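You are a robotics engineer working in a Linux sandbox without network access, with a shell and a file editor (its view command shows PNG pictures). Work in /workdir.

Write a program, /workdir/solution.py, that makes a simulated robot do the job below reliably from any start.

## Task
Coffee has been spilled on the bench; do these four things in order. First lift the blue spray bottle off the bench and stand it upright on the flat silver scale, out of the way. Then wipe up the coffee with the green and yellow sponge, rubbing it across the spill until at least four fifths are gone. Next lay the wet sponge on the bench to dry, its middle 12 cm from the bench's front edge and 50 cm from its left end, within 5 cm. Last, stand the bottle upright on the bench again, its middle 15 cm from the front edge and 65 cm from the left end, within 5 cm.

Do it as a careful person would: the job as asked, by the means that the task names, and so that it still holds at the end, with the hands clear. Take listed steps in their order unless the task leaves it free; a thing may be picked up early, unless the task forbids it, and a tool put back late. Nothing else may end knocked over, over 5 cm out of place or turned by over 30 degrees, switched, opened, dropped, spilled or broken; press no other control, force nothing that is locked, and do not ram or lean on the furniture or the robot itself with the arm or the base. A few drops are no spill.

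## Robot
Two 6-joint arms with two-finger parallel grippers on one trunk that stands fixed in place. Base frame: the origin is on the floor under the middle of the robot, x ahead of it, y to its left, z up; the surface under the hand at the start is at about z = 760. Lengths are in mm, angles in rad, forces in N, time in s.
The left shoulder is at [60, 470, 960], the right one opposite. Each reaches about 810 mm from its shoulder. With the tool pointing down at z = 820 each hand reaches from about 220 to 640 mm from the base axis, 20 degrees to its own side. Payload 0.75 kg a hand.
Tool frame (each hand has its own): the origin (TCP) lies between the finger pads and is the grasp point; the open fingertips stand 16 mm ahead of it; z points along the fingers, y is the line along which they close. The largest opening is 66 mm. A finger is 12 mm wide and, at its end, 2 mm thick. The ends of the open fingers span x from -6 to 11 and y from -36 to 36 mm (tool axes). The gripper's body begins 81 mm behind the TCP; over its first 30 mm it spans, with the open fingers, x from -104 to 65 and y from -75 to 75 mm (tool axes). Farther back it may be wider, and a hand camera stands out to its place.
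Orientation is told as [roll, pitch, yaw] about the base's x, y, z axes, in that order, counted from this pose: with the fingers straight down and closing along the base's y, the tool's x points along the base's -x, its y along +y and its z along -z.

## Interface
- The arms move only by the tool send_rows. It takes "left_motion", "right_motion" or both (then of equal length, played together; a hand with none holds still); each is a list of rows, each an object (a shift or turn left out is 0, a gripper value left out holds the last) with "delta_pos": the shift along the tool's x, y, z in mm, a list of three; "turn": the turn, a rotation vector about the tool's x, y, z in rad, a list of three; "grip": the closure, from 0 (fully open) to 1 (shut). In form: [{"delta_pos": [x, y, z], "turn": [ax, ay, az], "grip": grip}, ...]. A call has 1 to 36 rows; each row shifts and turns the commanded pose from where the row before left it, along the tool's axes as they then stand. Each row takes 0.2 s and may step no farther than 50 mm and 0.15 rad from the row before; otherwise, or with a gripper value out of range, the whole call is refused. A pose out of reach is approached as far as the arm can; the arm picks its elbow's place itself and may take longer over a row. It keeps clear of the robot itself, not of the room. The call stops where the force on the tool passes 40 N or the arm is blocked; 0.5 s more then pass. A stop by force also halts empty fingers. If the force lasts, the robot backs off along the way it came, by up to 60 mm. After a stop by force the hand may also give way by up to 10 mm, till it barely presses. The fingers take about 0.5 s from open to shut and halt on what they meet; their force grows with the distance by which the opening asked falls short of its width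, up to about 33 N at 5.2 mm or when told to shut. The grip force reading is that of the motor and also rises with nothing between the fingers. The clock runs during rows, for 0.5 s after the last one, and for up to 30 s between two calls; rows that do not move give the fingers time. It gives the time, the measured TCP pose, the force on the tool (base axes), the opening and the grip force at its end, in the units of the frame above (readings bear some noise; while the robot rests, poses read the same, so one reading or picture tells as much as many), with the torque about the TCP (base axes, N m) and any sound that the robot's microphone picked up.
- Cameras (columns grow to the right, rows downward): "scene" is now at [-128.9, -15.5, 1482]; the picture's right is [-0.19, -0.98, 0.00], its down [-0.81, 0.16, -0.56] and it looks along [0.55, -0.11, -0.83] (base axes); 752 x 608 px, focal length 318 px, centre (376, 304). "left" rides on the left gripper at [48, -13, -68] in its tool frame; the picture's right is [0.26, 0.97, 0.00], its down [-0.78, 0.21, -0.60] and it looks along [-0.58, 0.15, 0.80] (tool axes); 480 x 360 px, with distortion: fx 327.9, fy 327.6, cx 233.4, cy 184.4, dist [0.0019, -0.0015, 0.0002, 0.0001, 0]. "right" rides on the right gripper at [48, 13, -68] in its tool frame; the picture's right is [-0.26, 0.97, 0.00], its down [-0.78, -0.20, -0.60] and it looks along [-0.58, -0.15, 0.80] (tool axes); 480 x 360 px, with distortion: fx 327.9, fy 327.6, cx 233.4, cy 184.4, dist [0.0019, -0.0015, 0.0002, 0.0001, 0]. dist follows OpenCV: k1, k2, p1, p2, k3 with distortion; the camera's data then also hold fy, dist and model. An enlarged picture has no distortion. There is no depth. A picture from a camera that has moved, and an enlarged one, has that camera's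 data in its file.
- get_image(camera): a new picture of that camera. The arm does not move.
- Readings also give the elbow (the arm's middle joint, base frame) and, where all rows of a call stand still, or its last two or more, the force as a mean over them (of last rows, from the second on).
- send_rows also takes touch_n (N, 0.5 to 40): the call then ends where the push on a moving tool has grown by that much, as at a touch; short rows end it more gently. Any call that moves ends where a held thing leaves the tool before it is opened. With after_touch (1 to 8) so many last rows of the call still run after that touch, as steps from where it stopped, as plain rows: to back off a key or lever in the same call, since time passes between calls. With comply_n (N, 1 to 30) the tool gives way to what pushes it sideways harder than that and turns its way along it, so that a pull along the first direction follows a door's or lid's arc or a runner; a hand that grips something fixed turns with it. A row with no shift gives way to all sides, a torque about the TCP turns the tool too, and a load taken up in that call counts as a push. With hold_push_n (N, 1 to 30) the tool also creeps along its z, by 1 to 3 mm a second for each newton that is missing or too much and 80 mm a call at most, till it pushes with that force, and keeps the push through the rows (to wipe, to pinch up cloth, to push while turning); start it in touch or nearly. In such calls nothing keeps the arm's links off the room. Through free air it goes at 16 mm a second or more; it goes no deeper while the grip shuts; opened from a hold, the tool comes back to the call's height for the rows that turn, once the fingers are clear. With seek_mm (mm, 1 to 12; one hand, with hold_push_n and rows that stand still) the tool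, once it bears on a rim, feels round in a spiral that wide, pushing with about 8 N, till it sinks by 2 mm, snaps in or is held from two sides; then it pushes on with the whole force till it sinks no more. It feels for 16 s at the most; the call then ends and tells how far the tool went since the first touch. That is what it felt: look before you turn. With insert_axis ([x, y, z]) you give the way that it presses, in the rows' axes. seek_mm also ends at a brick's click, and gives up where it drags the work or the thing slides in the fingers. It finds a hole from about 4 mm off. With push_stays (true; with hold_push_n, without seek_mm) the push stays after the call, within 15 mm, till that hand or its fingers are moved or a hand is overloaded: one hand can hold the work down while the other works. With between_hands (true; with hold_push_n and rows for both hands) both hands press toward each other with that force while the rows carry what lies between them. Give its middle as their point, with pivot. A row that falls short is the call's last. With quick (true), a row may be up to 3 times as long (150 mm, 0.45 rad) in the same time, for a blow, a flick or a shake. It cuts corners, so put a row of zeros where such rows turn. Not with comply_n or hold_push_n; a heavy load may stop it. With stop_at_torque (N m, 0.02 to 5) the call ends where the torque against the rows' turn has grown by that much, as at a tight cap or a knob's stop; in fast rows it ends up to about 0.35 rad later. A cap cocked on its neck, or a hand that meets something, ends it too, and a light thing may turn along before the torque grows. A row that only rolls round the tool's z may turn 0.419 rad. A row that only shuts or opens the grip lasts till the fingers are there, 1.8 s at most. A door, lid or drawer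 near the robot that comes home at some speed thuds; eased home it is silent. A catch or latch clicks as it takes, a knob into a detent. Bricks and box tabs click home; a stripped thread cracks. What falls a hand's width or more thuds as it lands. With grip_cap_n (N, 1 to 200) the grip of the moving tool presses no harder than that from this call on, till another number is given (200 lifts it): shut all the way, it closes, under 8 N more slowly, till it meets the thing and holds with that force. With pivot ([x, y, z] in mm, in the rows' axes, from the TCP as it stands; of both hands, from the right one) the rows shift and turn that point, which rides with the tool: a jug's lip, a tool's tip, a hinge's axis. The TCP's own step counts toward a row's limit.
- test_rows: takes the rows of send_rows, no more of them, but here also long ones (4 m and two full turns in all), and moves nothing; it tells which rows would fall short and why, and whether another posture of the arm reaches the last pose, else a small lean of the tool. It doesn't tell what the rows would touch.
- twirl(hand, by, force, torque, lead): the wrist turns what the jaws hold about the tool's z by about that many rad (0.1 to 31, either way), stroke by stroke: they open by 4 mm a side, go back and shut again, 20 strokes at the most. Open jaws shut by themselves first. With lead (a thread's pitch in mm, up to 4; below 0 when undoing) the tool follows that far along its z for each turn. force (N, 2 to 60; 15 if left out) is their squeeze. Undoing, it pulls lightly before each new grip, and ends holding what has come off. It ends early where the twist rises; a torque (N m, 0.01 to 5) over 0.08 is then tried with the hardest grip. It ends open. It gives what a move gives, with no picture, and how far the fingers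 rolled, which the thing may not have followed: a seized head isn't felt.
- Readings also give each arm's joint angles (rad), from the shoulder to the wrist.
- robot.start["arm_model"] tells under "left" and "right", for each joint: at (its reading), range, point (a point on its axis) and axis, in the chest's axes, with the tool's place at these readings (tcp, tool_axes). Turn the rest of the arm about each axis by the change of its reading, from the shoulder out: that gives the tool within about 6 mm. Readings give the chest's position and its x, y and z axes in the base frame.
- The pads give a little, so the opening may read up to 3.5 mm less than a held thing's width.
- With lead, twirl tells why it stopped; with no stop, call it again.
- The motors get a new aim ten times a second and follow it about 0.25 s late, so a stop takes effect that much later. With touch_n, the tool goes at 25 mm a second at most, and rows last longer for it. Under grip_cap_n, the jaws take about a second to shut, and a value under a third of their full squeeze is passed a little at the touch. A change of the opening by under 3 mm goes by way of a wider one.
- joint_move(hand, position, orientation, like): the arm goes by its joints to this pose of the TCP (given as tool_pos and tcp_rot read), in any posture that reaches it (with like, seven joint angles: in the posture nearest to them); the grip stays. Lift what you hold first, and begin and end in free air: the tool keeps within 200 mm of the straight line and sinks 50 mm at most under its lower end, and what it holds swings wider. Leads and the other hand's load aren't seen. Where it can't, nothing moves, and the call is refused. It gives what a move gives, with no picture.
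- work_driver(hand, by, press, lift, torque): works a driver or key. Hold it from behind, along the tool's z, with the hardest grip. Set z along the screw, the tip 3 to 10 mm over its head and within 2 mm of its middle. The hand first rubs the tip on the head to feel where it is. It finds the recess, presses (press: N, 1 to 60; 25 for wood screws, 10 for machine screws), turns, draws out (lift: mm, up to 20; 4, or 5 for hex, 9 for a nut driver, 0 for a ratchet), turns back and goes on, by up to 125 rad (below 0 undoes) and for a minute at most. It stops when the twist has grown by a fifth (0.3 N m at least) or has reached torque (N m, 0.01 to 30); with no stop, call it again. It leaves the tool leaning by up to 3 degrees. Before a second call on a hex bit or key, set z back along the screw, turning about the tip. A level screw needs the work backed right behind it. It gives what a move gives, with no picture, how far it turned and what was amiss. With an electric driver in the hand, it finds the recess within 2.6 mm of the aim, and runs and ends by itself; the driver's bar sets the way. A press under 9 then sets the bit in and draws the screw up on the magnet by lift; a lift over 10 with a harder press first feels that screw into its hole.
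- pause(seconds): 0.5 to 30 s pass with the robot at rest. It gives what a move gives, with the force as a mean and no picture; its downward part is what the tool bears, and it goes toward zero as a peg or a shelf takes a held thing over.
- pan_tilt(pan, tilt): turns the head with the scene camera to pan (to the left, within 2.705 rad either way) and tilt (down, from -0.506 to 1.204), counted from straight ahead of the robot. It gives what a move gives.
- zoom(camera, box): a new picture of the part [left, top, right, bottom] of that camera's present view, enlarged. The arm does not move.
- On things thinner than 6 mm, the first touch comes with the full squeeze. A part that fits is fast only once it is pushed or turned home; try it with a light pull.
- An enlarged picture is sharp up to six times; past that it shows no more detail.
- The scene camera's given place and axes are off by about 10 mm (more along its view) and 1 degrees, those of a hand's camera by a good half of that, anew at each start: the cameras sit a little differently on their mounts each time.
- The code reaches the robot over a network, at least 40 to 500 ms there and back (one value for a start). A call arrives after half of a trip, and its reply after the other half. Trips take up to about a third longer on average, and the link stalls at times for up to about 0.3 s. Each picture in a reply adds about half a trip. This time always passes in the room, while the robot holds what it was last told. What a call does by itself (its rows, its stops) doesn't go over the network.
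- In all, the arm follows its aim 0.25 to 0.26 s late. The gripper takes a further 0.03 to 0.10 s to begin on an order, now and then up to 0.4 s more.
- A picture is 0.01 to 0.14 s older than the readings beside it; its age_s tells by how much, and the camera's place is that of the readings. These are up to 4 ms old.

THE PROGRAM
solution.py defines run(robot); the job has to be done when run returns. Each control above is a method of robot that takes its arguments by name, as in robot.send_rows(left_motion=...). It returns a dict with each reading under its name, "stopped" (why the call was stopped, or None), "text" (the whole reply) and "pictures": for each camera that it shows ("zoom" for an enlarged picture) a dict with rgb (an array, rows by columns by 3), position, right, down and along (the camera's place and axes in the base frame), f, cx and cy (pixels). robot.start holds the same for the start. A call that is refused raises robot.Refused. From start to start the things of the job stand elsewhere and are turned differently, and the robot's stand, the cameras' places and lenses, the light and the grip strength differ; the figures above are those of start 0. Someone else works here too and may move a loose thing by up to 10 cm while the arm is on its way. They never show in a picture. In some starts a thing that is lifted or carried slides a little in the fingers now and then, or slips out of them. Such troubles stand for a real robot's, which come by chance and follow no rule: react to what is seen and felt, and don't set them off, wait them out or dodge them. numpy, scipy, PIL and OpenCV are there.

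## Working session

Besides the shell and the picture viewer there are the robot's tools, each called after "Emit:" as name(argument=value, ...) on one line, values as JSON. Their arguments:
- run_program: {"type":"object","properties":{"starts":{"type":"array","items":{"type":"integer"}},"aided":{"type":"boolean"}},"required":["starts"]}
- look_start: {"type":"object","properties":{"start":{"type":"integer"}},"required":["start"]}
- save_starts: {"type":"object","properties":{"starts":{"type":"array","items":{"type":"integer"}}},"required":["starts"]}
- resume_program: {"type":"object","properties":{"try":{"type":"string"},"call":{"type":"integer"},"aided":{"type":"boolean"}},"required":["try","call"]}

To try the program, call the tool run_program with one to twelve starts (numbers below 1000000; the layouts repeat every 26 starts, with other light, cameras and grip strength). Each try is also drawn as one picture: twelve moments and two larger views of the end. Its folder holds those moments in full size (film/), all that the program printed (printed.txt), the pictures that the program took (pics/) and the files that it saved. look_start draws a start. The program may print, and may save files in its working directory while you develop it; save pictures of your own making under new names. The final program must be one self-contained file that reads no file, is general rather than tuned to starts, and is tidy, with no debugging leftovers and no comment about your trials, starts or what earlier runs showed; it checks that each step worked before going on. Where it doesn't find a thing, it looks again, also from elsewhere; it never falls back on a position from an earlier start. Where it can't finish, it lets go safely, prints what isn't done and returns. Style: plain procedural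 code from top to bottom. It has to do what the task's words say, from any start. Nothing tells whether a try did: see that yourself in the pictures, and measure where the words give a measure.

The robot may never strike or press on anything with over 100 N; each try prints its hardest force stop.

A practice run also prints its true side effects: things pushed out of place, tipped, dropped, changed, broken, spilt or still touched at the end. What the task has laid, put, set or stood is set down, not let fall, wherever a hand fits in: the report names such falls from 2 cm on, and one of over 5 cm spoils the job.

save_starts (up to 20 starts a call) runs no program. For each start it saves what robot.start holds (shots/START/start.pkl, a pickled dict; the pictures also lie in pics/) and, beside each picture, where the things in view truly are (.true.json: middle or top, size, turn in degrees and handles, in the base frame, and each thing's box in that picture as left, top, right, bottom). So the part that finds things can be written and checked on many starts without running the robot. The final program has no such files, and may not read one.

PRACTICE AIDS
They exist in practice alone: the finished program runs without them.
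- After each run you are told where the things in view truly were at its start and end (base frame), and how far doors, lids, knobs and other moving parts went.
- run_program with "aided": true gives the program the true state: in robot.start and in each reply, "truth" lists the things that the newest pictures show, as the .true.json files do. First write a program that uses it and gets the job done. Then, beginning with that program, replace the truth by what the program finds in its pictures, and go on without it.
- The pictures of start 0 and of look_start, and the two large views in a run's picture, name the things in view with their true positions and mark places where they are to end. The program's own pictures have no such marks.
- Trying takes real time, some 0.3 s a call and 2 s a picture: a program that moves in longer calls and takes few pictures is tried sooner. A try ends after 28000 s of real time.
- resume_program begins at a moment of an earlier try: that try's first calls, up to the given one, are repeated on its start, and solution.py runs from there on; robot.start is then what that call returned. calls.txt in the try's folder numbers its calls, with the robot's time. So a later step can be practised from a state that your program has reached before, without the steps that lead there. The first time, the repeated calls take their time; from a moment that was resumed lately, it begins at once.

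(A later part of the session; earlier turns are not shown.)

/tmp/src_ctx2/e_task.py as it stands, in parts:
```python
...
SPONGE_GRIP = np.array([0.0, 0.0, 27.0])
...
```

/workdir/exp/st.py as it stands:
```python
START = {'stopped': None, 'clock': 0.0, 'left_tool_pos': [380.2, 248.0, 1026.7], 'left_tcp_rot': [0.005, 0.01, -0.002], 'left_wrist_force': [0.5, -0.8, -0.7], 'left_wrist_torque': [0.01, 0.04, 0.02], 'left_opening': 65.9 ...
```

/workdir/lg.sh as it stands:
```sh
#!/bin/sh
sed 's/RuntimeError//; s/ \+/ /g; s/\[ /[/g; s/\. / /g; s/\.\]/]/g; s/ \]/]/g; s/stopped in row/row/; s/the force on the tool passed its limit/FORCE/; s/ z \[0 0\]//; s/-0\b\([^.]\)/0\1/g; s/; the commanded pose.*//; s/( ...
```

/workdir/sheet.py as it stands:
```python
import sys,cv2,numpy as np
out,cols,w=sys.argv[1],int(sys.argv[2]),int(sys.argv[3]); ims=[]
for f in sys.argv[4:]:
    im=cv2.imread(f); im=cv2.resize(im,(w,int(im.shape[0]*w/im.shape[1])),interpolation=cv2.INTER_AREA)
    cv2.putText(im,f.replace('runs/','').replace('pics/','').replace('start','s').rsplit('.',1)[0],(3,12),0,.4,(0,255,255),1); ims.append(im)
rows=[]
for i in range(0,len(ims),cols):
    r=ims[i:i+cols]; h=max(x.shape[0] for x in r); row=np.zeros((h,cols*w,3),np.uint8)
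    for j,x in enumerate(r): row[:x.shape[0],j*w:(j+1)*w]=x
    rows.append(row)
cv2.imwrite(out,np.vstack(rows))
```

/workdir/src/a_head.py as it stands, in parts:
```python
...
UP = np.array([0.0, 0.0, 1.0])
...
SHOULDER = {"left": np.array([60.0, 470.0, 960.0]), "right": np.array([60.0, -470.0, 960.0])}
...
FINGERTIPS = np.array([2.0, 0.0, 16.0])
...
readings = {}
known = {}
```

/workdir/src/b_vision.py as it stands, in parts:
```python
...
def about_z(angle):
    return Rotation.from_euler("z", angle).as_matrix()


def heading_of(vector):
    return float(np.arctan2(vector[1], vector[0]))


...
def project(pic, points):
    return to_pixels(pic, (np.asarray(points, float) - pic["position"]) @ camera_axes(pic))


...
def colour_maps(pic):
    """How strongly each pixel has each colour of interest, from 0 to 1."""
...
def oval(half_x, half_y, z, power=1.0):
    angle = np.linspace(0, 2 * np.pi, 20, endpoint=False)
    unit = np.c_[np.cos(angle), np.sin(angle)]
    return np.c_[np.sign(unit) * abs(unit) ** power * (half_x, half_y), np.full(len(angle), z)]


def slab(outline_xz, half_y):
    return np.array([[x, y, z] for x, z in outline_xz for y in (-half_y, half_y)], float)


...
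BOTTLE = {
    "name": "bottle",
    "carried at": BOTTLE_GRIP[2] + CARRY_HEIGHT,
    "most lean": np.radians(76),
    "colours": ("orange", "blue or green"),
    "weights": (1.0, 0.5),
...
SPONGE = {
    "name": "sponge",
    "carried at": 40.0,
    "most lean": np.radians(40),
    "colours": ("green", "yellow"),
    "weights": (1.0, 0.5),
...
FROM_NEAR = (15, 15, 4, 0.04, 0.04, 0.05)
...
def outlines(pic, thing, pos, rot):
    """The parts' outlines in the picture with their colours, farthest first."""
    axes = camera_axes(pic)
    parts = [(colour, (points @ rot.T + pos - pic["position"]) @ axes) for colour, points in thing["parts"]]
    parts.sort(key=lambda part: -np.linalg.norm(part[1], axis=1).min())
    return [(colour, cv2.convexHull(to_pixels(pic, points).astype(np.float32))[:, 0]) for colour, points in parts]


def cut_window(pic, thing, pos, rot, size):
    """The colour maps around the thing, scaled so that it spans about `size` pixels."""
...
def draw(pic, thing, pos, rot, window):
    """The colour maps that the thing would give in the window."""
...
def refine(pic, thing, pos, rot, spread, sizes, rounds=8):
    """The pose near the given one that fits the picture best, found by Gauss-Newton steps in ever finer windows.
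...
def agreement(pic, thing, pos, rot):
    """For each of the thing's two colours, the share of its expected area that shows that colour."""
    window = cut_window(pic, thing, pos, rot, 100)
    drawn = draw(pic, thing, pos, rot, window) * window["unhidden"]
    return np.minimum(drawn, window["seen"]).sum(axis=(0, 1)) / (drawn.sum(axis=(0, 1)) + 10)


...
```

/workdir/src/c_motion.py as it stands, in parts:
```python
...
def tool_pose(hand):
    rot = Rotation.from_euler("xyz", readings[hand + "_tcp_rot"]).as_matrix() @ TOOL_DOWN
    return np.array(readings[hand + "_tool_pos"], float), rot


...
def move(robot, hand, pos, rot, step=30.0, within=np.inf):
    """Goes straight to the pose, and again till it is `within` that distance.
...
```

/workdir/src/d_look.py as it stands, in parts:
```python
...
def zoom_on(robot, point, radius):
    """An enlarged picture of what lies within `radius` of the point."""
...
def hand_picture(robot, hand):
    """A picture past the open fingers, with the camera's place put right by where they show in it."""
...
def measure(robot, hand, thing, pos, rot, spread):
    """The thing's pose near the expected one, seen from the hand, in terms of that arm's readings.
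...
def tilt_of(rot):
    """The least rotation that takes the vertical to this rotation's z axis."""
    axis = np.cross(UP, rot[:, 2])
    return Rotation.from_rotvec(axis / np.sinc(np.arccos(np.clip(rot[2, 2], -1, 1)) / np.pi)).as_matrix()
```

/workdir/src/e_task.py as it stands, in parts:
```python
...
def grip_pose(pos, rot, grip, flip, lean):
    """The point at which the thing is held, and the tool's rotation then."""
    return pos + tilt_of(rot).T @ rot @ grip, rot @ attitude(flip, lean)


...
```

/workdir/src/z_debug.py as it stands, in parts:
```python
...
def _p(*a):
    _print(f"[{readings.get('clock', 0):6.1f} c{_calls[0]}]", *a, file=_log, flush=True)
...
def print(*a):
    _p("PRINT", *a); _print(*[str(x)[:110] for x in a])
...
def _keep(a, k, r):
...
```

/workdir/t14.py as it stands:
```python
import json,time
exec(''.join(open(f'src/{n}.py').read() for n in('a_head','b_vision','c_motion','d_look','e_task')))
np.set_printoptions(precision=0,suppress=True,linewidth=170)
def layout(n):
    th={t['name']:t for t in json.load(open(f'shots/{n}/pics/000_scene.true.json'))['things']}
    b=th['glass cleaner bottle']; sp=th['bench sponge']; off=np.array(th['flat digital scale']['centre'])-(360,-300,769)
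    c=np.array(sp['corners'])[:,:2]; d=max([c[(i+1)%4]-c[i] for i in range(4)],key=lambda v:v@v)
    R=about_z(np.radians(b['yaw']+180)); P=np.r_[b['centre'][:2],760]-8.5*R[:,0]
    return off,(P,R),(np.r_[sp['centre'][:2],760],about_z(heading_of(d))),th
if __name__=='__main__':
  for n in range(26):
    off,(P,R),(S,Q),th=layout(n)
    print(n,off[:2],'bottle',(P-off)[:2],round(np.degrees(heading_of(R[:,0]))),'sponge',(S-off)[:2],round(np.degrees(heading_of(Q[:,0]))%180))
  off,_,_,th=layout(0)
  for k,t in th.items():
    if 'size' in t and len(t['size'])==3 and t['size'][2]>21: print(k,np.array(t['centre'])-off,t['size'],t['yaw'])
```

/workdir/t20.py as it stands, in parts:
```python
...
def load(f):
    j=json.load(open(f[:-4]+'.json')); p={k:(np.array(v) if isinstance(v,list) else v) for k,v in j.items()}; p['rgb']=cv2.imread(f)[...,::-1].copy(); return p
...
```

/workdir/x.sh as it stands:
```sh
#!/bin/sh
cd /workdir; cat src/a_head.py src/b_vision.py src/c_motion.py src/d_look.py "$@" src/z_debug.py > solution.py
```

View /tmp/s.png

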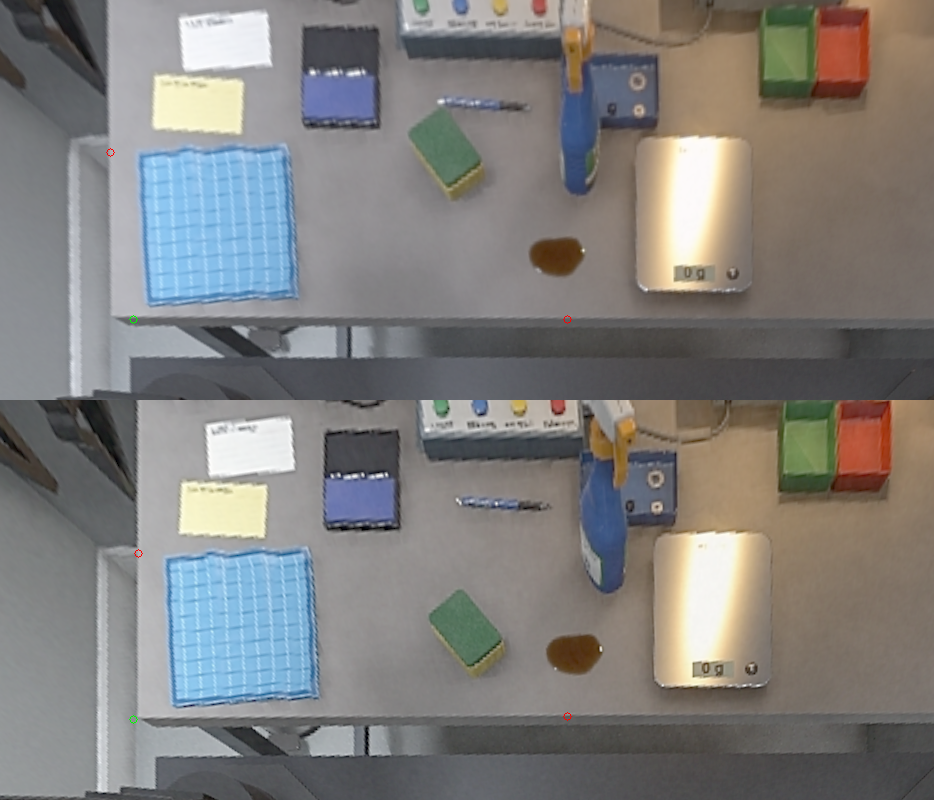

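```bash
cd /workdir && cat > exp/e7.py <<'E'
def snap(robot, hand, pos, rot, tag):
    pic = hand_picture(robot, hand); tcp, tool = tool_pose(hand)
    found, r = refine(pic, SPONGE, tcp + tilt_of(rot) @ (pos - tcp), rot, FROM_NEAR, (22, 60, 130))
    agreement(pic, SPONGE, found, r); k = _keep((), {}, None)
    tips = [((tcp + tool @ (2, s * 33, 16)) - found) @ r for s in (1, -1)]
    t = _truth.get("bench sponge")
    _p(tag, "tips in sponge frame", tips, "tilt", np.degrees(r[:2, 2]), "yaw", np.degrees(heading_of(r[:, 0])), k, t["centre"], t["top_z"])
    zoom_on(robot, pos, 90)
def run(robot):
    readings.update(START); known["arms"] = START["arm_model"]
    readings.update(robot.pause(seconds=0.5)); known["scene"] = robot.get_image(camera="scene")["pictures"]["scene"]
    hand = "left"; flip, lean = 0.0, 0.35
    pos, rot = np.array([373.5, 202.8, 758.8]), Rotation.from_rotvec(np.radians([-1.3, 1.1, 0])).as_matrix() @ about_z(np.radians(41.2))
    pos, rot = measure(robot, hand, SPONGE, pos, rot, FROM_NEAR)
    snap(robot, hand, pos, rot, "near")
    tips, tool = grip_pose(pos, rot, SPONGE_GRIP, flip, lean)
    side = -tool[:, 1] * np.sign(tool[:, 1] @ (SHOULDER[hand] - tips))
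    for roll, across, height in ((0.28, 7.5, 42), (0.28, 7.5, 22), (0.28, -2.5, 22), (0.19, -4.0, 18.7), (0.1, -5.5, 15.3), (0.0, -7.0, 12), (0.0, -7.5, 6), (0.0, -8.0, 0)):
        rolled = Rotation.from_rotvec(roll * np.cross(UP, side)).as_matrix() @ tool
        move(robot, hand, tips + across * side + height * UP - rolled @ FINGERTIPS, rolled, 10.0 if height > 30 else 5.0, within=3.0)
        snap(robot, hand, pos + min(across, 0) * side, rot, f"{roll} {across} {height}")
E
sed -i 's#src/d_look.py "$@"#src/d_look.py src/e_task.py "$@"#' x.sh; ./x.sh exp/st.py exp/e7.py
```

```text
(no output)
```

Emit:
resume_program(try="017_start19", call=78, aided=true)

```text
start 19: the program ran to its end; ended at 142 s after 35 calls; force stops 0; side effects: sponge was laid on the spill, not wiped over it; picture: runs/018_start19/film.png
truly, at the start (base frame, mm): glass cleaner bottle middle [477.0, 2.0, 872.0], turned 24.0 degrees; flat digital scale pan top [428.0, -150.0, 778.0], turned -90.0 degrees; bench sponge middle [378.0, 202.0, 776.0]; bench front top [460.0, -300.0, 760.0], turned -90.0 degrees; glass cleaner bottle trigger middle [449.0, -10.0, 940.0], turned to -0.0 degrees (shut 0.0, open 20.0); flat digital scale middle [410.0, -150.0, 769.0], turned -90.0 degrees; flat digital scale tare button middle [324.0, -205.0, 779.0], slid to -0.0 (shut 0.0, open 2.0); undersize washer middle [569.0, -72.0, 765.0], turned -90.0 degrees; black hex nut middle [570.0, -33.0, 767.0], turned -70.0 degrees; blue goods tray middle [590.0, -30.0, 771.0], turned -90.0 degrees; large washer middle [610.0, -70.0, 765.0], turned -90.0 degrees; long hex bolt middle [610.0, 10.0, 769.0], turned 10.0 degrees; pen middle [575.0, 150.0, 765.0], turned -94.0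 degrees; clear lot key middle [675.0, 69.0, 804.0], slid to -0.0 (shut 0.0, open 4.0); grey console cable middle [685.0, -85.0, 765.0]; add to lot key middle [675.0, 123.0, 804.0], slid to -0.0 (shut 0.0, open 4.0)
truly, at the end (base frame, mm): glass cleaner bottle middle [424.0, -149.0, 890.0], turned 29.0 degrees; bench sponge middle [374.0, 209.0, 776.0]; bench front top [460.0, -300.0, 760.0], turned -90.0 degrees; pen middle [575.0, 150.0, 765.0], turned -94.0 degrees; ink pad middle [578.0, 360.0, 767.0], turned -90.0 degrees; count key middle [675.0, 231.0, 804.0], slid to -0.0 (shut 0.0, open 4.0); measure key middle [675.0, 177.0, 804.0], slid to -0.0 (shut 0.0, open 4.0); add to lot key middle [675.0, 123.0, 804.0], slid to -0.0 (shut 0.0, open 4.0); ink pad lid middle [652.0, 360.0, 765.0], turned to 182.0 degrees (shut 0.0, open 182.0); blue goods tray middle [590.0, -30.0, 771.0], turned -90.0 degrees; clear lot key middle [675.0, 69.0, 804.0], slid to -0.0 (shut 0.0, open 4.0); blue dust cloth middle [400.0, 539.0, 764.0], its own corners [[284.0, 643.0, 764.0], [295.0, 426.0, 763.0], [513.0, 437.0, 767.0], [503.0, 652.0, 765.0]], 100% lying open; flat digital scale middle [410.0, -150.0, 769.0], turned -90.0 degrees; glass cleaner bottle trigger middle [397.0, -163.0, 958.0], turned to -0.0 degrees (shut 0.0, open 20.0); field knob middle [739.0, 78.0, 828.0], turned to -35.0 degrees (shut -35.0, open 35.0); rig console cord middle [745.0, 371.0, 780.0]
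truly, parts that move: glass cleaner bottle trigger turns from 0 (shut) to 20 (open) degrees: -0 at the start, -0 to -0 on the way, -0 at the end; flat digital scale tare button slides from 0 (shut) to 2 (open) mm: -0 at the start, -0 to -0 on the way, -0 at the end; clear lot key slides from 0 (shut) to 4 (open) mm: -0 at the start, -0 to -0 on the way, -0 at the end; add to lot key slides from 0 (shut) to 4 (open) mm: -0 at the start, -0 to -0 on the way, -0 at the end; field knob turns from -35 (shut) to 35 (open) degrees: -35 at the start, -35 to -35 on the way, -35 at the end; measure key slides from 0 (shut) to 4 (open) mm: -0 at the start, -0 to -0 on the way, -0 at the end; top lamp switch turns from -22 (shut) to 22 (open) degrees: 22 at the start, 22 to 22 on the way, 22 at the end; count key slides from 0 (shut) to 4 (open) mm: -0 at the start, -0 to -0 on the way, -0 at the end
```

```bash
cd /workdir && ./lg.sh 018_start19 | cut -c1-170; python3 sheet.py /tmp/s.png 4 330 $(ls runs/018_start19/fit_0[2-9].jpg) $(ls runs/018_start19/pics/*zoom*.png | tail -8)
```

```text
[115.5 c3] measure -> ([373.7 202.6 758.9], <yaw 41.3 z [1.1 1.3]>) d [0.2 -0.2 0.1] in tool [-5.5 -3.4 44.4] fit0 q [99 0] err [-4.3 0.6 -1.1]
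[115.5 c4] near tips in sponge frame [array([-15.2, 36.4, 57.1]), array([-15.9, -29.5, 56])] tilt [1 1.4] yaw 41.37713945068204 fit1 q [99 0] [378.0, 202.0, 776.0] 792.0
[122.5 c9] move l at [378.9 190.3 828] err [-0.2 -1.4 0.9] rot 0.2 w 475 F [11 -16 -5] op 66.0
[122.5 c10] 0.28 7.5 42 tips in sponge frame [array([0., 25., 64]), array([0.4, -38.4, 45.6])] tilt [1 1.5] yaw 41.29603440823687 fit2 q [99 0] [378.0, 202.0, 776.0] 792.
[126.8 c13] move l at [378.1 193 805.8] err [-1 1.3 -1.3] rot 0.3 w 471 F [-8 10 2] op 66.0
[126.8 c14] 0.28 7.5 22 tips in sponge frame [array([1.3, 26.8, 42.1]), array([1.9, -36.5, 23.4])] tilt [1 1.5] yaw 41.376242006600016 fit3 q [99 0] [378.0, 202.0, 776.0]
[130.2 c17] move l at [372.6 199.4 807.4] err [0.1 0.2 0.3] rot 0.3 w 461 F [12 -15 -6] op 66.0
[130.2 c18] 0.28 -2.5 22 tips in sponge frame [array([0.6, 30.2, 43.2]), array([1.4, -33.2, 25])] tilt [1.1 1.5] yaw 40.77524693598633 fit4 q [99 0] [375.0, 206.0, 776.0]
[132.3 c20] move l at [370.9 201.9 805.5] err [0.3 0.5 1.4] rot 0.3 w 443 F [13 -12 -6] op 66.0
[132.3 c21] 0.19 -4.0 18.7 tips in sponge frame [array([0.5, 32.1, 38]), array([1.4, -32.7, 25.3])] tilt [1.1 1.5] yaw 40.83700229325572 fit5 q [99 0] [375.0, 206.0, 776.
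[134.5 c23] move l at [369.4 203.4 802.1] err [0.7 -0.1 1.2] rot 0.3 w 423 F [12 -14 -7] op 66.0
[134.5 c24] 0.1 -5.5 15.3 tips in sponge frame [array([-0.2, 32.9, 30.9]), array([0.3, -32.8, 24.6])] tilt [1.1 1.4] yaw 40.87429163109806 fit6 q [99 0] [375.0, 206.0, 77
[136.7 c26] move l at [367.1 205.2 799.8] err [0.4 -0.6 2.1] rot 0.5 w 400 F [10 -12 -7] op 66.0
[136.7 c27] 0.0 -7.0 12 tips in sponge frame [array([-2.3, 33.1, 24]), array([-2 , -32.9, 24.2])] tilt [1.2 1.7] yaw 40.58248773635079 fit7 q [99 35] [375.0, 207.0, 777.0
[139.5 c30] move l at [365.4 207.4 790.4] err [-0.9 1.2 -1.3] rot 0.2 w 399 F [-9 11 3] op 66.0
[139.5 c31] 0.0 -7.5 6 tips in sponge frame [array([-3 , 34 , 15.8]), array([-1.7, -32 , 15.8])] tilt [1.4 1.6] yaw 40.32118249160938 fit8 q [98 53] [374.0, 208.0, 776.0]
[141.2 c33] move l at [365.6 207.3 785] err [-0.4 0.7 -0.7] rot 0.4 w 400 F [-10 10 5] op 66.0
[141.2 c34] 0.0 -8.0 0 tips in sponge frame [array([-2.6, 32.8, 11]), array([-1.7, -33.2, 10.6])] tilt [1.5 1.6] yaw 40.460389084384396 fit9 q [97 55] [374.0, 209.0, 776.
```

View /tmp/s.png

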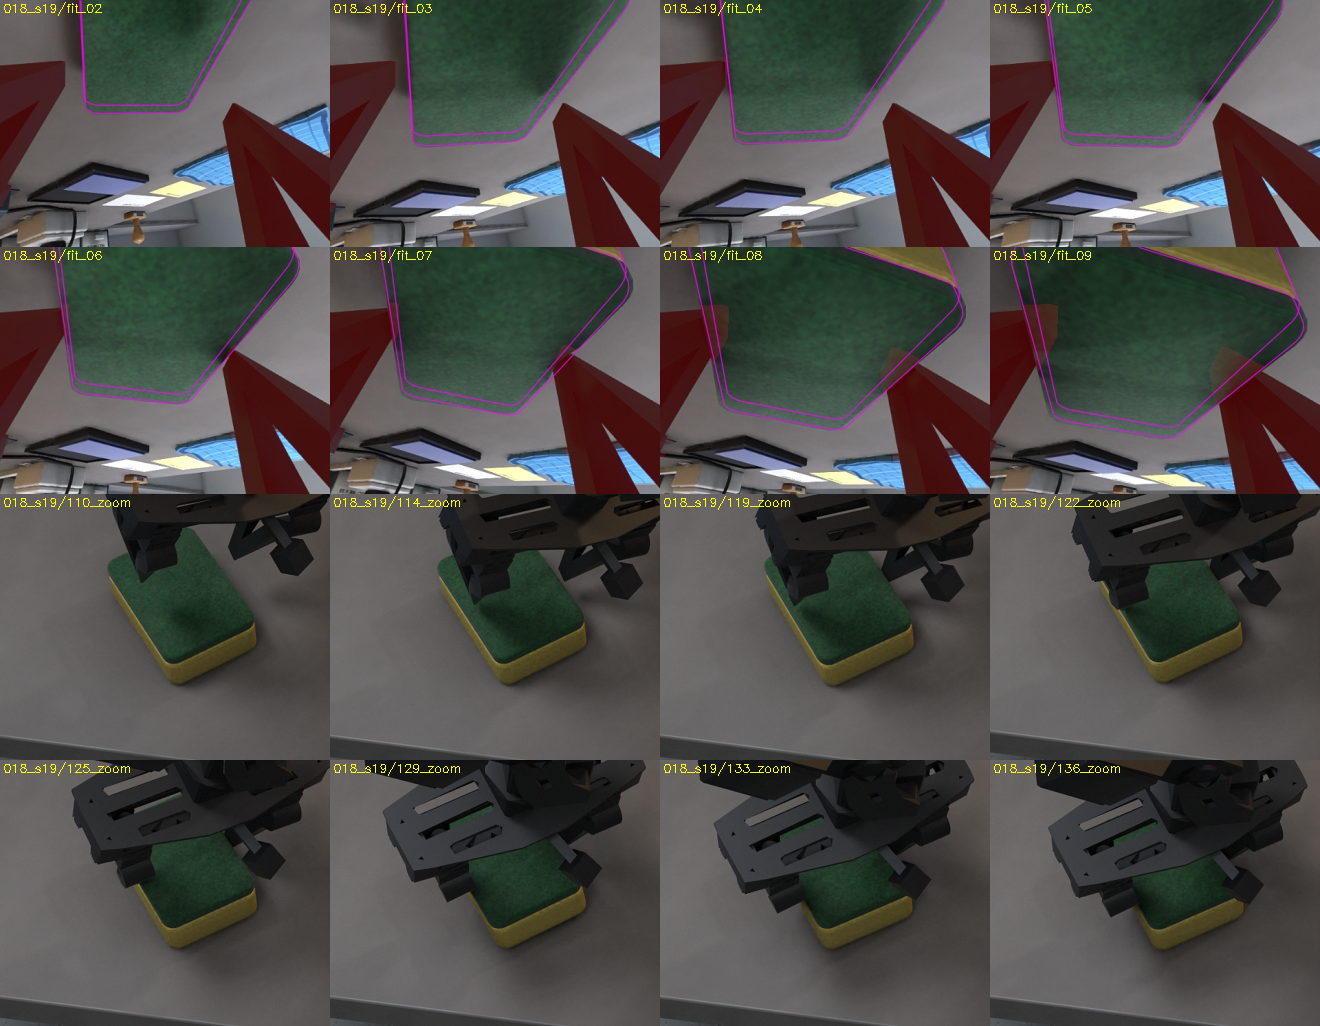

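```bash
cd /workdir && python3 sheet.py /tmp/s.png 4 330 runs/017_start10/fit_{02,03,04,09,10,11,14,15,16,17}.jpg runs/017_start18/fit_{03,09}.jpg;  ./lg.sh 017_start10 | grep -A12 "fit17" | cut -c1-150; ./lg.sh 017_start19 | grep -E "measure|sight" | head -14 | cut -c1-150
```

```text
[162.6 c93] sight_bottle -> ([436.3 -104.4 809.7], <yaw 92.1 z [-2 -10.1]>) d [5.7 30.6 0.7] fit17 q [65 75] err [6.1 9.1 1.8] tilt 10
[165.2 c94] move r at [436.9 -142.8 1018.8] err [-1.7 -2.6 2.7] rot 0.5 w 440 F [1 -1 -15] op 23.7
[165.2 c95] sight_bottle -> ([434 -131 812.1], <yaw 89.4 z [-1.8 -3.8]>) d [5 6.7 0.4] fit18 q [67 77] err [4.5 9.1 3.9] tilt 5
[167.9 c96] move r at [432.3 -146.2 1006.3] err [-1.1 0.6 13.6] rot 1.9 w 429 F [4 1 1] op 23.7
[169.1 c97] move r at [432.6 -145.9 1003.6] err [0.3 0.3 2.3] rot 0.3 w 428 F [3 -1 2] op 23.7
[170.3 c98] move r at [432.5 -147 999.6] err [0.2 -0.8 1] rot 0.5 w 425 F [3 0 2] op 23.7
[171.5 c99] move r at [432.7 -146.7 992.5] err [0.4 -0.5 -2.1] rot 0.6 w 425 F [1 0 1] op 23.7
[172.7 c100] move r at [432.2 -145.7 990] err [-0.1 0.5 2.5] rot 0.5 w 423 F [3 2 4] op 23.7
[173.9 c101] move r at [432.2 -144.5 989.5] err [-0.1 1.7 4.5] rot 1.0 w 422 F [4 0 9] op 23.7
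[175.1 c102] move r at [432.2 -144.1 989.3] err [-0.1 2.1 4.8] rot 1.0 w 422 F [-8 -2 6] op 23.7
[176.3 c103] move r at [433 -144.1 989.5] err [0.7 2.1 5.2] rot 0.5 w 424 F [-16 -3 8] op 23.7
[176.3 c103] lower_till_borne 
[177.9 c104] set_grip -> 65.80 [434 -147.7 978.4] 0.1
[24.3 c11] measure -> ([486.1 2.7 757.7], <yaw -154.1 z [2.6 0.6]>) d [-12 7.6 -2.3] in tool [-125.2 17.5 92.6] fit1 q [88 73] err [1.4 -3 -1.4]
[29.8 c14] measure -> ([502.6 -4.1 765.7], <yaw -156.0 z [0 1]>) d [16.6 -6.8 8] in tool [-52 -14 87.9] fit2 q [82 80] err [17.9 -9.6 6.2]
[38.2 c20] sight_bottle -> ([493.6 -5.6 760], <yaw -156.6>) d [-9 -1.4 0] fit3 q [9 76] err [8.8 -10.9 0.5]
[42.7 c24] sight_bottle -> ([527.1 -5.5 792.2], <yaw -160.2 z [-9 0.1]>) d [34 0.3 -10.4] fit4 q [19 86] err [21.6 -13.2 -12] tilt 2
[46.5 c26] sight_bottle -> ([476.7 -174.5 791.4], <yaw -167.1 z [-10.3 3.2]>) d [40.6 -11.6 -19.6] fit5 q [17 86] err [25.3 -20 -18.5] tilt 3
[48.6 c28] sight_bottle -> ([465.5 -168.7 821.4], <yaw -167.8 z [-8.2 1.2]>) d [31 -3.3 -3.2] fit6 q [53 84] err [33.1 -22.2 -7.5] tilt 9
[72.9 c45] measure -> ([381.5 -123 775.6], <yaw -163.8 z [2.3 0.1]>) d [-13.9 7.8 -2.4] in tool [-125.2 17 95.2] fit8 q [87 71] err [-1.6 -5.4 -1.5]
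[76.2 c47] measure -> ([388.8 -124.8 775.9], <yaw -165.4 z [1.8 1.2]>) d [7.3 -1.8 0.3] in tool [-42.6 -5.3 63.5] fit9 q [87 46] err [5.6 -7 -1.3]
[81.2 c50] sight_bottle -> ([395.1 -130 778], <yaw -164.8>) d [15.3 -3.8 0] fit10 q [84 71] err [11.9 -12.3 -0.5]
[84.1 c53] sight_bottle -> ([392.8 -132.5 798.7], <yaw -166.2 z [1 1.3]>) d [-3.1 -3.4 1.4] fit11 q [87 74] err [10.4 -13 1.4] tilt 1
[86.0 c55] sight_bottle -> ([434.8 -167.6 801.2], <yaw -150.7 z [0.7 2]>) d [-2.2 -7.9 3.9] fit12 q [89 87] err [9.7 -12.9 2.9] tilt 1
[111.7 c76] measure -> ([372.8 202.7 758.5], <yaw 40.9 z [1.2 1.3]>) d [-11.3 9.5 -1.5] in tool [-31.7 6.2 104.8] fit15 q [98 59] err [-5.2 0.7 -1.5]
[114.2 c78] measure -> ([373.5 202.8 758.8], <yaw 41.2 z [1.1 1.3]>) d [0.7 0.1 0.4] in tool [-5.4 -2.7 45.1] fit16 q [99 0] err [-4.5 0.8 -1.2]
[132.9 c91] measure RAISED ('the sponge is not where it was seen') fit17 q [6 28] 
```

View /tmp/s.png

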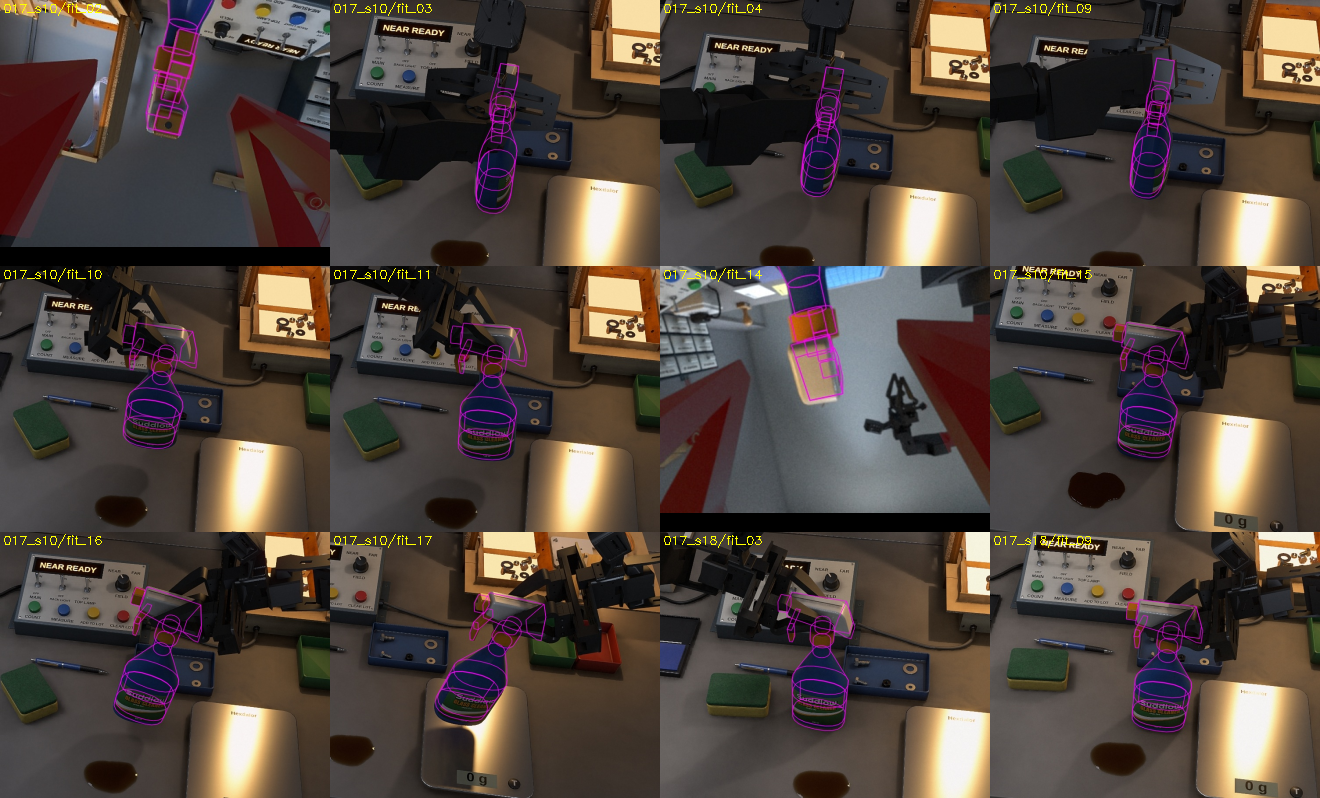

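```bash
cd /workdir && cat > t21.py <<'E'
exec(open('t14.py').read().split("if __name__")[0])
import pickle,sys
out=[]
for a in sys.argv[1:]:
    run,n=a.split(':'); n=int(n)
    near=pickle.load(open(f'runs/{run}/fit_{n-1:02d}.pkl','rb')); d=pickle.load(open(f'runs/{run}/fit_{n:02d}.pkl','rb'))
    readings.update(near['readings']); hand=min(SHOULDER,key=lambda h:readings[h+'_tool_pos'][2]); 
    readings.update(d['readings']); tcp,tool=tool_pose(hand)
    p,r=near['fit']; pic=d['pic']; P,R=refine(pic,BOTTLE,*d['fit'],(10,10,0,.1,.1,.1),(60,120))
    tips=np.array([[x,y,16] for x in(-3,7) for y in (-12,12)])@tool.T+tcp
    tb=(tips-p)@r; print(a,hand,'tips in bottle',tb.mean(0),'lean',np.degrees(np.arccos(-tool[2,2])).round())
    c=project(pic,P+R@(0,0,185)); k=3; S=400
    M=np.array([[k,0,S/2-k*c[0]],[0,k,S/2-k*c[1]]]); im=cv2.warpAffine(np.uint8(255*(pic['rgb'][...,::-1]/255.)**.55),M,(S,S),flags=cv2.INTER_CUBIC)
    T=lambda q:(q*k+M[:,2])
    for q in project(pic,tb@R.T+P): cv2.circle(im,tuple(T(q).astype(int)),3,(0,0,255),-1)
    for x in range(-40,51,10): cv2.circle(im,tuple(T(project(pic,P+R@(x,0,226))).astype(int)),2 if x else 4,(0,255,0),-1)
    cv2.putText(im,a,(3,14),0,.5,(0,255,255)); out.append(im)
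while len(out)%3: out.append(0*out[0])
cv2.imwrite('/tmp/s.png',np.vstack([np.hstack(out[i:i+3]) for i in range(0,len(out),3)]))
E
python3 t21.py 017_start10:15 017_start10:28 017_start18:9 017_start18:3 017_start0:3 017_start2:3
```

```text
017_start10:15 right tips in bottle [ 14.   1. 194.] lean 69.0
017_start10:28 right tips in bottle [ 15.  -2. 193.] lean 69.0
017_start18:9 right tips in bottle [ 16.  -0. 191.] lean 70.0
017_start18:3 left tips in bottle [-14.   1. 200.] lean 75.0
017_start0:3 right tips in bottle [ -9.   2. 194.] lean 26.0
017_start2:3 left tips in bottle [-12.   0. 195.] lean 55.0
```

View /tmp/s.png

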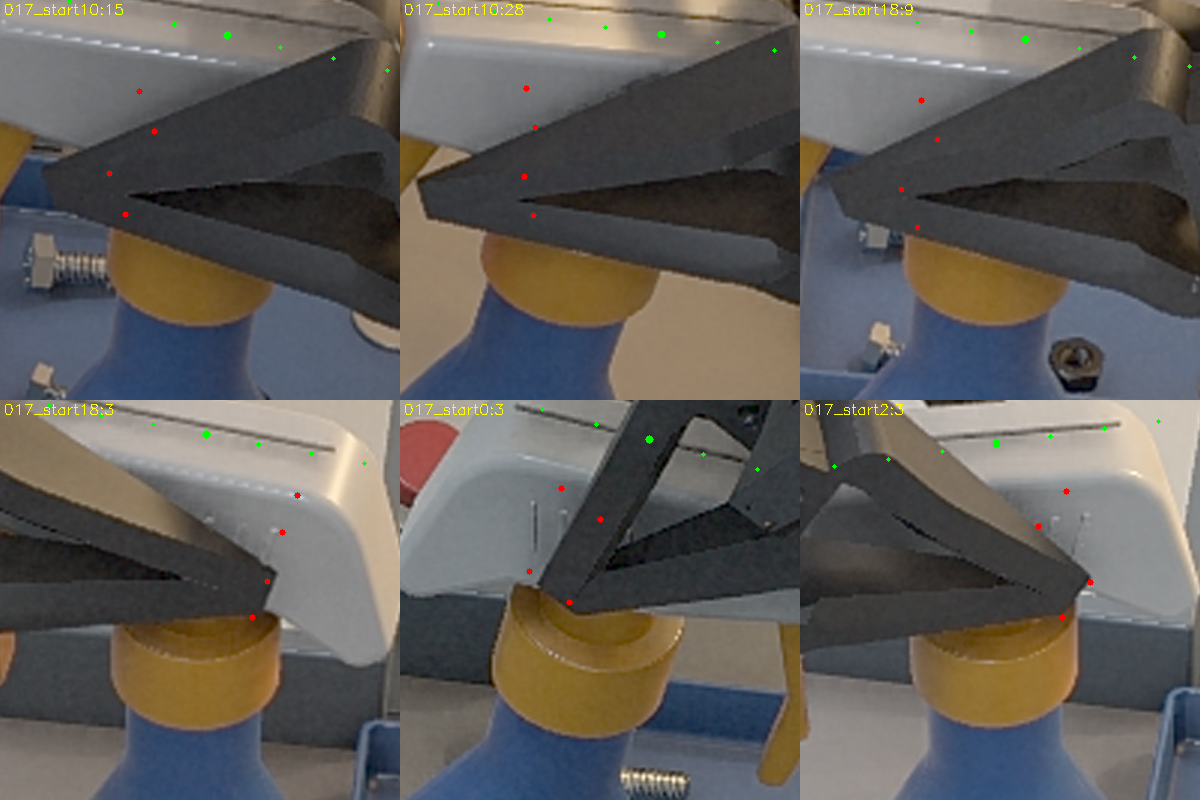

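```bash
cd /workdir && cat > t22.py <<'E'
exec(open('t14.py').read().split("if __name__")[0])
import pickle,sys
out=[]
for a in sys.argv[1:]:
    run,n,back=a.split(':'); n=int(n)
    d=pickle.load(open(f'runs/{run}/fit_{n:02d}.pkl','rb')); pic=d['pic']; P,R=d['fit']; m=colour_maps(pic)
    c=project(pic,P+R@(0,0,178)); k=2.0; S=400; M=np.array([[k,0,S/2-k*c[0]],[0,k,S/2-k*c[1]]])
    W=lambda im:cv2.warpAffine(im,M,(S,S),flags=cv2.INTER_CUBIC)
    im=W(np.uint8(255*(pic['rgb'][...,::-1]/255.)**.7)); mp=W(np.uint8(255*np.dstack([m['blue or green'],0*m['orange'],m['orange']])))
    for col,o in outlines(pic,BOTTLE,P,R):
        for t in (im,mp): cv2.polylines(t,[np.round((o*k+M[:,2])*16).astype(np.int32)],True,(255,0,255) if t is im else (255,255,255),1,cv2.LINE_AA,4)
    print(a,'cam in bottle',(pic['position']-P)@R, 'prior d',(P-d['args'][0])@R)
    out.append(np.vstack([im,mp]))
cv2.imwrite('/tmp/s.png',np.hstack(out))
E
python3 t22.py 017_start10:14:13 017_start10:27:20 017_start18:8:13
```

```text
017_start10:14:13 cam in bottle [-178.   19.  192.] prior d [13. -7.  5.]
017_start10:27:20 cam in bottle [-174.    8.  193.] prior d [8. 4. 5.]
017_start18:8:13 cam in bottle [-165.   26.  188.] prior d [ 11. -12.   7.]
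```

View /tmp/s.png

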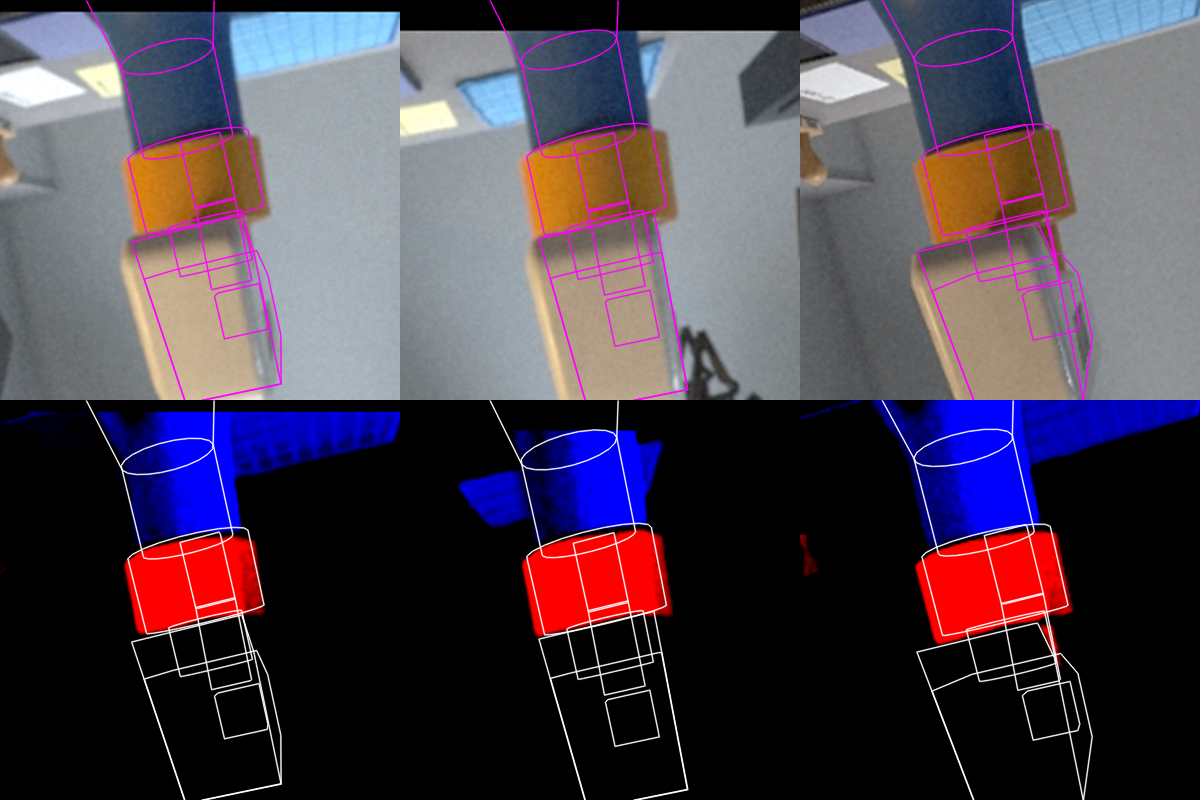

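```bash
cd /workdir && cat > t23.py <<'E'
exec(open('t14.py').read().split("if __name__")[0])
import pickle,sys,glob
out=[]
L=[]
for f in sorted(glob.glob('runs/01[4-7]*/fit_*.pkl')):
    d=pickle.load(open(f,'rb'))
    if d['thing']=='bottle' and 'unhidden' in d['pic']:
        P,R=d['fit']; c=(d['pic']['position']-P)@R; L.append((f,d,c))
for f,d,c in L:
    if tuple(d['args'][2])==FROM_NEAR: print(f[5:],c,end=' | ')
for a,k0 in (('017_start10/fit_14',.91),('017_start18/fit_08',.91),('017_start10/fit_13',1),('017_start18/fit_07',1),('017_start18/fit_02',1),('017_start0/fit_02',1)):
    d=pickle.load(open(f'runs/{a}.pkl','rb')); pic=d['pic']; P,R=d['fit']
    c0=P+R@(0,0,174); P=P+(c0-pic['position'])*(k0-1)
    c=project(pic,P+R@(0,0,185)); k=np.linalg.norm(c0-pic['position'])/85; S=420; M=np.array([[k,0,S/2-k*c[0]],[0,k,S/2-k*c[1]]])
    im=cv2.warpAffine(np.uint8(255*(pic['rgb'][...,::-1]/255.)**.7),M,(S,S),flags=cv2.INTER_CUBIC)
    for col,o in outlines(pic,BOTTLE,P,R): cv2.polylines(im,[np.round((o*k+M[:,2])*16).astype(np.int32)],True,(255,0,255),1,cv2.LINE_AA,4)
    out.append(im)
cv2.imwrite('/tmp/s.png',np.vstack([np.hstack(out[:3]),np.hstack(out[3:])]))
E
python3 t23.py
```

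```text
014_start0/fit_02.pkl [141.  -2. 285.] | 014_start18/fit_02.pkl [170.   5. 161.] | 014_start18/fit_07.pkl [-155.   29.  163.] | 014_start18/fit_12.pkl [-156.   32.  160.] | 014_start18/fit_17.pkl [-155.   30.  158.] | 014_start18/fit_22.pkl [-155.   31.  161.] | 014_start18/fit_26.pkl [-157.   31.  161.] | 014_start18/fit_30.pkl [-159.   31.  162.] | 014_start5/fit_02.pkl [-168.    3.  158.] | 014_start5/fit_14.pkl [-160.    5.  250.] | 014_start7/fit_02.pkl [124. -13. 278.] | 014_start7/fit_15.pkl [ 99.  -9. 305.] | 016_start0/fit_02.pkl [137.  -3. 288.] | 016_start10/fit_02.pkl [197.  24. 162.] | 016_start10/fit_05.pkl [204.  25. 164.] | 016_start10/fit_08.pkl [202.  24. 166.] | 016_start10/fit_11.pkl [199.  26. 164.] | 016_start10/fit_14.pkl [202.  26. 165.] | 016_start10/fit_17.pkl [200.  22. 162.] | 016_start10/fit_20.pkl [204.  27. 164.] | 016_start10/fit_23.pkl [197.  23. 161.] | 016_start12/fit_02.pkl [137.   0. 291.] | 016_start12/fit_14.pkl [118.   2. 314.] | 016_start18/fit_02.pkl [170.   5. 158.] | 016_start18/fit_08.pkl [-163.   25.  186.] | 017_start0/fit_02.pkl [136.   2. 289.] | 017_start0/fit_14.pkl [118.  -1. 306.] | 017_start10/fit_02.pkl [197.  22. 191.] | 017_start10/fit_07.pkl [192.  26. 222.] | 017_start10/fit_14.pkl [-178.   19.  192.] | 017_start10/fit_27.pkl [-174.    8.  193.] | 017_start18/fit_02.pkl [170.   3. 159.] | 017_start18/fit_08.pkl [-165.   26.  188.] | 017_start18/fit_20.pkl [-165.   20.  214.] | 017_start19/fit_02.pkl [186. -14. 189.] | 017_start19/fit_09.pkl [125.  -6. 308.] | 017_start2/fit_02.pkl [180.  14. 223.] | 017_start2/fit_09.pkl [-109.   10.  300.] | 017_start2/fit_21.pkl [-163.   28.  217.] | 
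```

View /tmp/s.png

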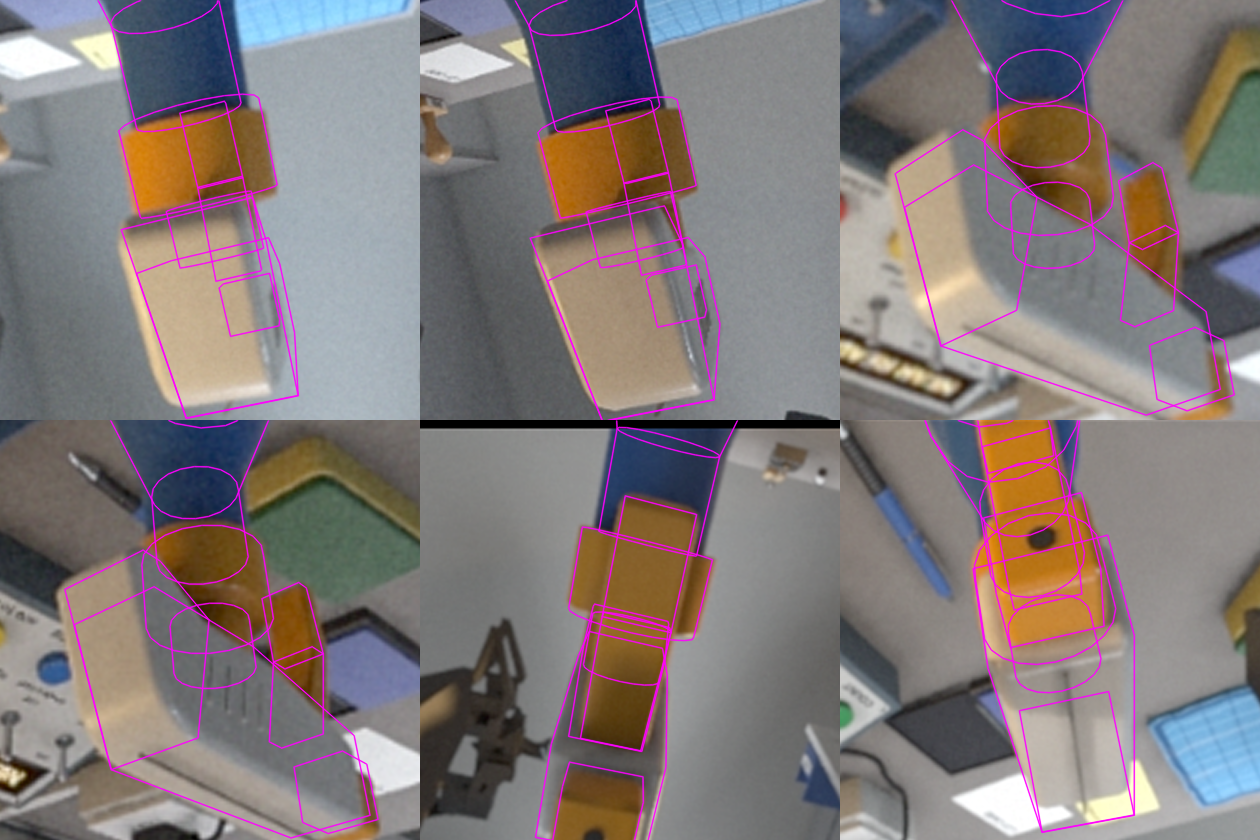

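```bash
cd /workdir && cat > t24.py <<'E'
exec(open('t14.py').read().split("if __name__")[0])
import pickle,sys,glob
from multiprocessing import Pool
np.set_printoptions(precision=1)
cv2.setNumThreads(1)
names="014_start0/fit_02 014_start18/fit_02 014_start18/fit_07 014_start5/fit_02 014_start5/fit_14 014_start7/fit_02 016_start12/fit_14 016_start18/fit_08 017_start10/fit_14 017_start10/fit_27 017_start18/fit_08 017_start18/fit_20 017_start19/fit_02 017_start2/fit_02 017_start2/fit_09 017_start2/fit_21 017_start10/fit_13 017_start18/fit_07 017_start0/fit_01 017_start2/fit_01".split()
D=[pickle.load(open(f'runs/{a}.pkl','rb')) for a in names]
def model(p):
    lipz,c0,c1,neck,hw,topz=p
    parts=list(BOTTLE['parts'])
    parts[4]=((0, 1), np.r_[oval(41, 26, 86, 0.8), oval(27, 19, 115), oval(neck, neck, 142)])
    parts[5]=((0,1),np.r_[oval(neck,neck,142),oval(neck,neck,c0)]); parts[6]=((1,0),np.r_[oval(16,16,c0),oval(16,16,c1)]); parts[7]=((1,0),np.r_[oval(10,10,c1),oval(10,10,196)])
    parts[8]=((0, 0), slab([(-38, 194), (0, 194), (45, 203), (45, topz-1), (-27, topz)], hw)); parts[9]=((0, 0), slab([(-41, lipz), (-35, lipz), (-18, 194), (-27, topz)], hw))
    return {**BOTTLE,'parts':parts}
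def one(a):
    i,p=a; d=D[i]; B=model(p); pic=d['pic']
    P,R=refine(pic,B,*d['args'],(22,60,130)); w=cut_window(pic,BOTTLE,*d['fit'],130)
    e=(draw(pic,B,P,R,w)-w['seen'])*w['unhidden']*np.float32(B['weights'])
    c=d['fit'][0]+d['fit'][1]@(0,0,206); v=c-pic['position']; v/=np.linalg.norm(v)
    return (e**2).sum(),(P+R@(0,0,206)-c)@v
if __name__=='__main__':
  with Pool(8) as pool:
    ev=lambda p:np.array(pool.map(one,[(i,p) for i in range(len(D))]))
    p=np.array([186,164,183,12,11.6,225.]); base=ev(p); best=1
    for rnd in range(2):
      for k,st in enumerate((1.2,.8,.8,.5,.4,1.5)):
        for s in (-1,1):
            while True:
                q=p.copy(); q[k]+=s*st/(rnd+1); r=ev(q); v=np.mean(r[:,0]/base[:,0])
                if v>=best: break
                p,best,br=q,v,r
      print(p,best)
    for n,a,b in zip(names,base,br): print(n,a,b)
E
nproc; time python3 t24.py
```

```text
2
[183.6 164.  181.4  12.   11.6 226.5] 0.9573653136755036
[183.6 163.6 181.   12.   11.6 226.5] 0.9565565429842545
014_start0/fit_02 [322.6   0. ] [323.3  -0.2]
014_start18/fit_02 [359.1   0. ] [342.6  -0.1]
014_start18/fit_07 [285.   0.] [242.1  -1.8]
014_start5/fit_02 [268.5   0. ] [231.8  -1.6]
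014_start5/fit_14 [423.9   0. ] [453.8   2.8]
014_start7/fit_02 [764.9   0. ] [764.4  -0.2]
016_start12/fit_14 [578.   0.] [577.4   0.1]
016_start18/fit_08 [275.5   0. ] [253.3  -2.5]
017_start10/fit_14 [300.   0.] [269.   -3.6]
017_start10/fit_27 [246.8   0. ] [230.2  -2.6]
017_start18/fit_08 [252.8   0. ] [217.8  -3.9]
017_start18/fit_20 [500.1   0. ] [510.5  -0.5]
017_start19/fit_02 [785.3   0. ] [773.2   0.3]
017_start2/fit_02 [1565.3    0. ] [1536.8    0. ]
017_start2/fit_09 [422.   0.] [397.7   1.4]
017_start2/fit_21 [568.8   0. ] [535.4  -0.4]
017_start10/fit_13 [622.4   0. ] [608.5   1.2]
017_start18/fit_07 [518.1   0. ] [503.7   0.3]
017_start0/fit_01 [231.4   0. ] [224.3   0.5]
017_start2/fit_01 [913.1   0. ] [906.6   0. ]
real	2m51.585s
user	5m36.777s
sys	0m3.198s
```

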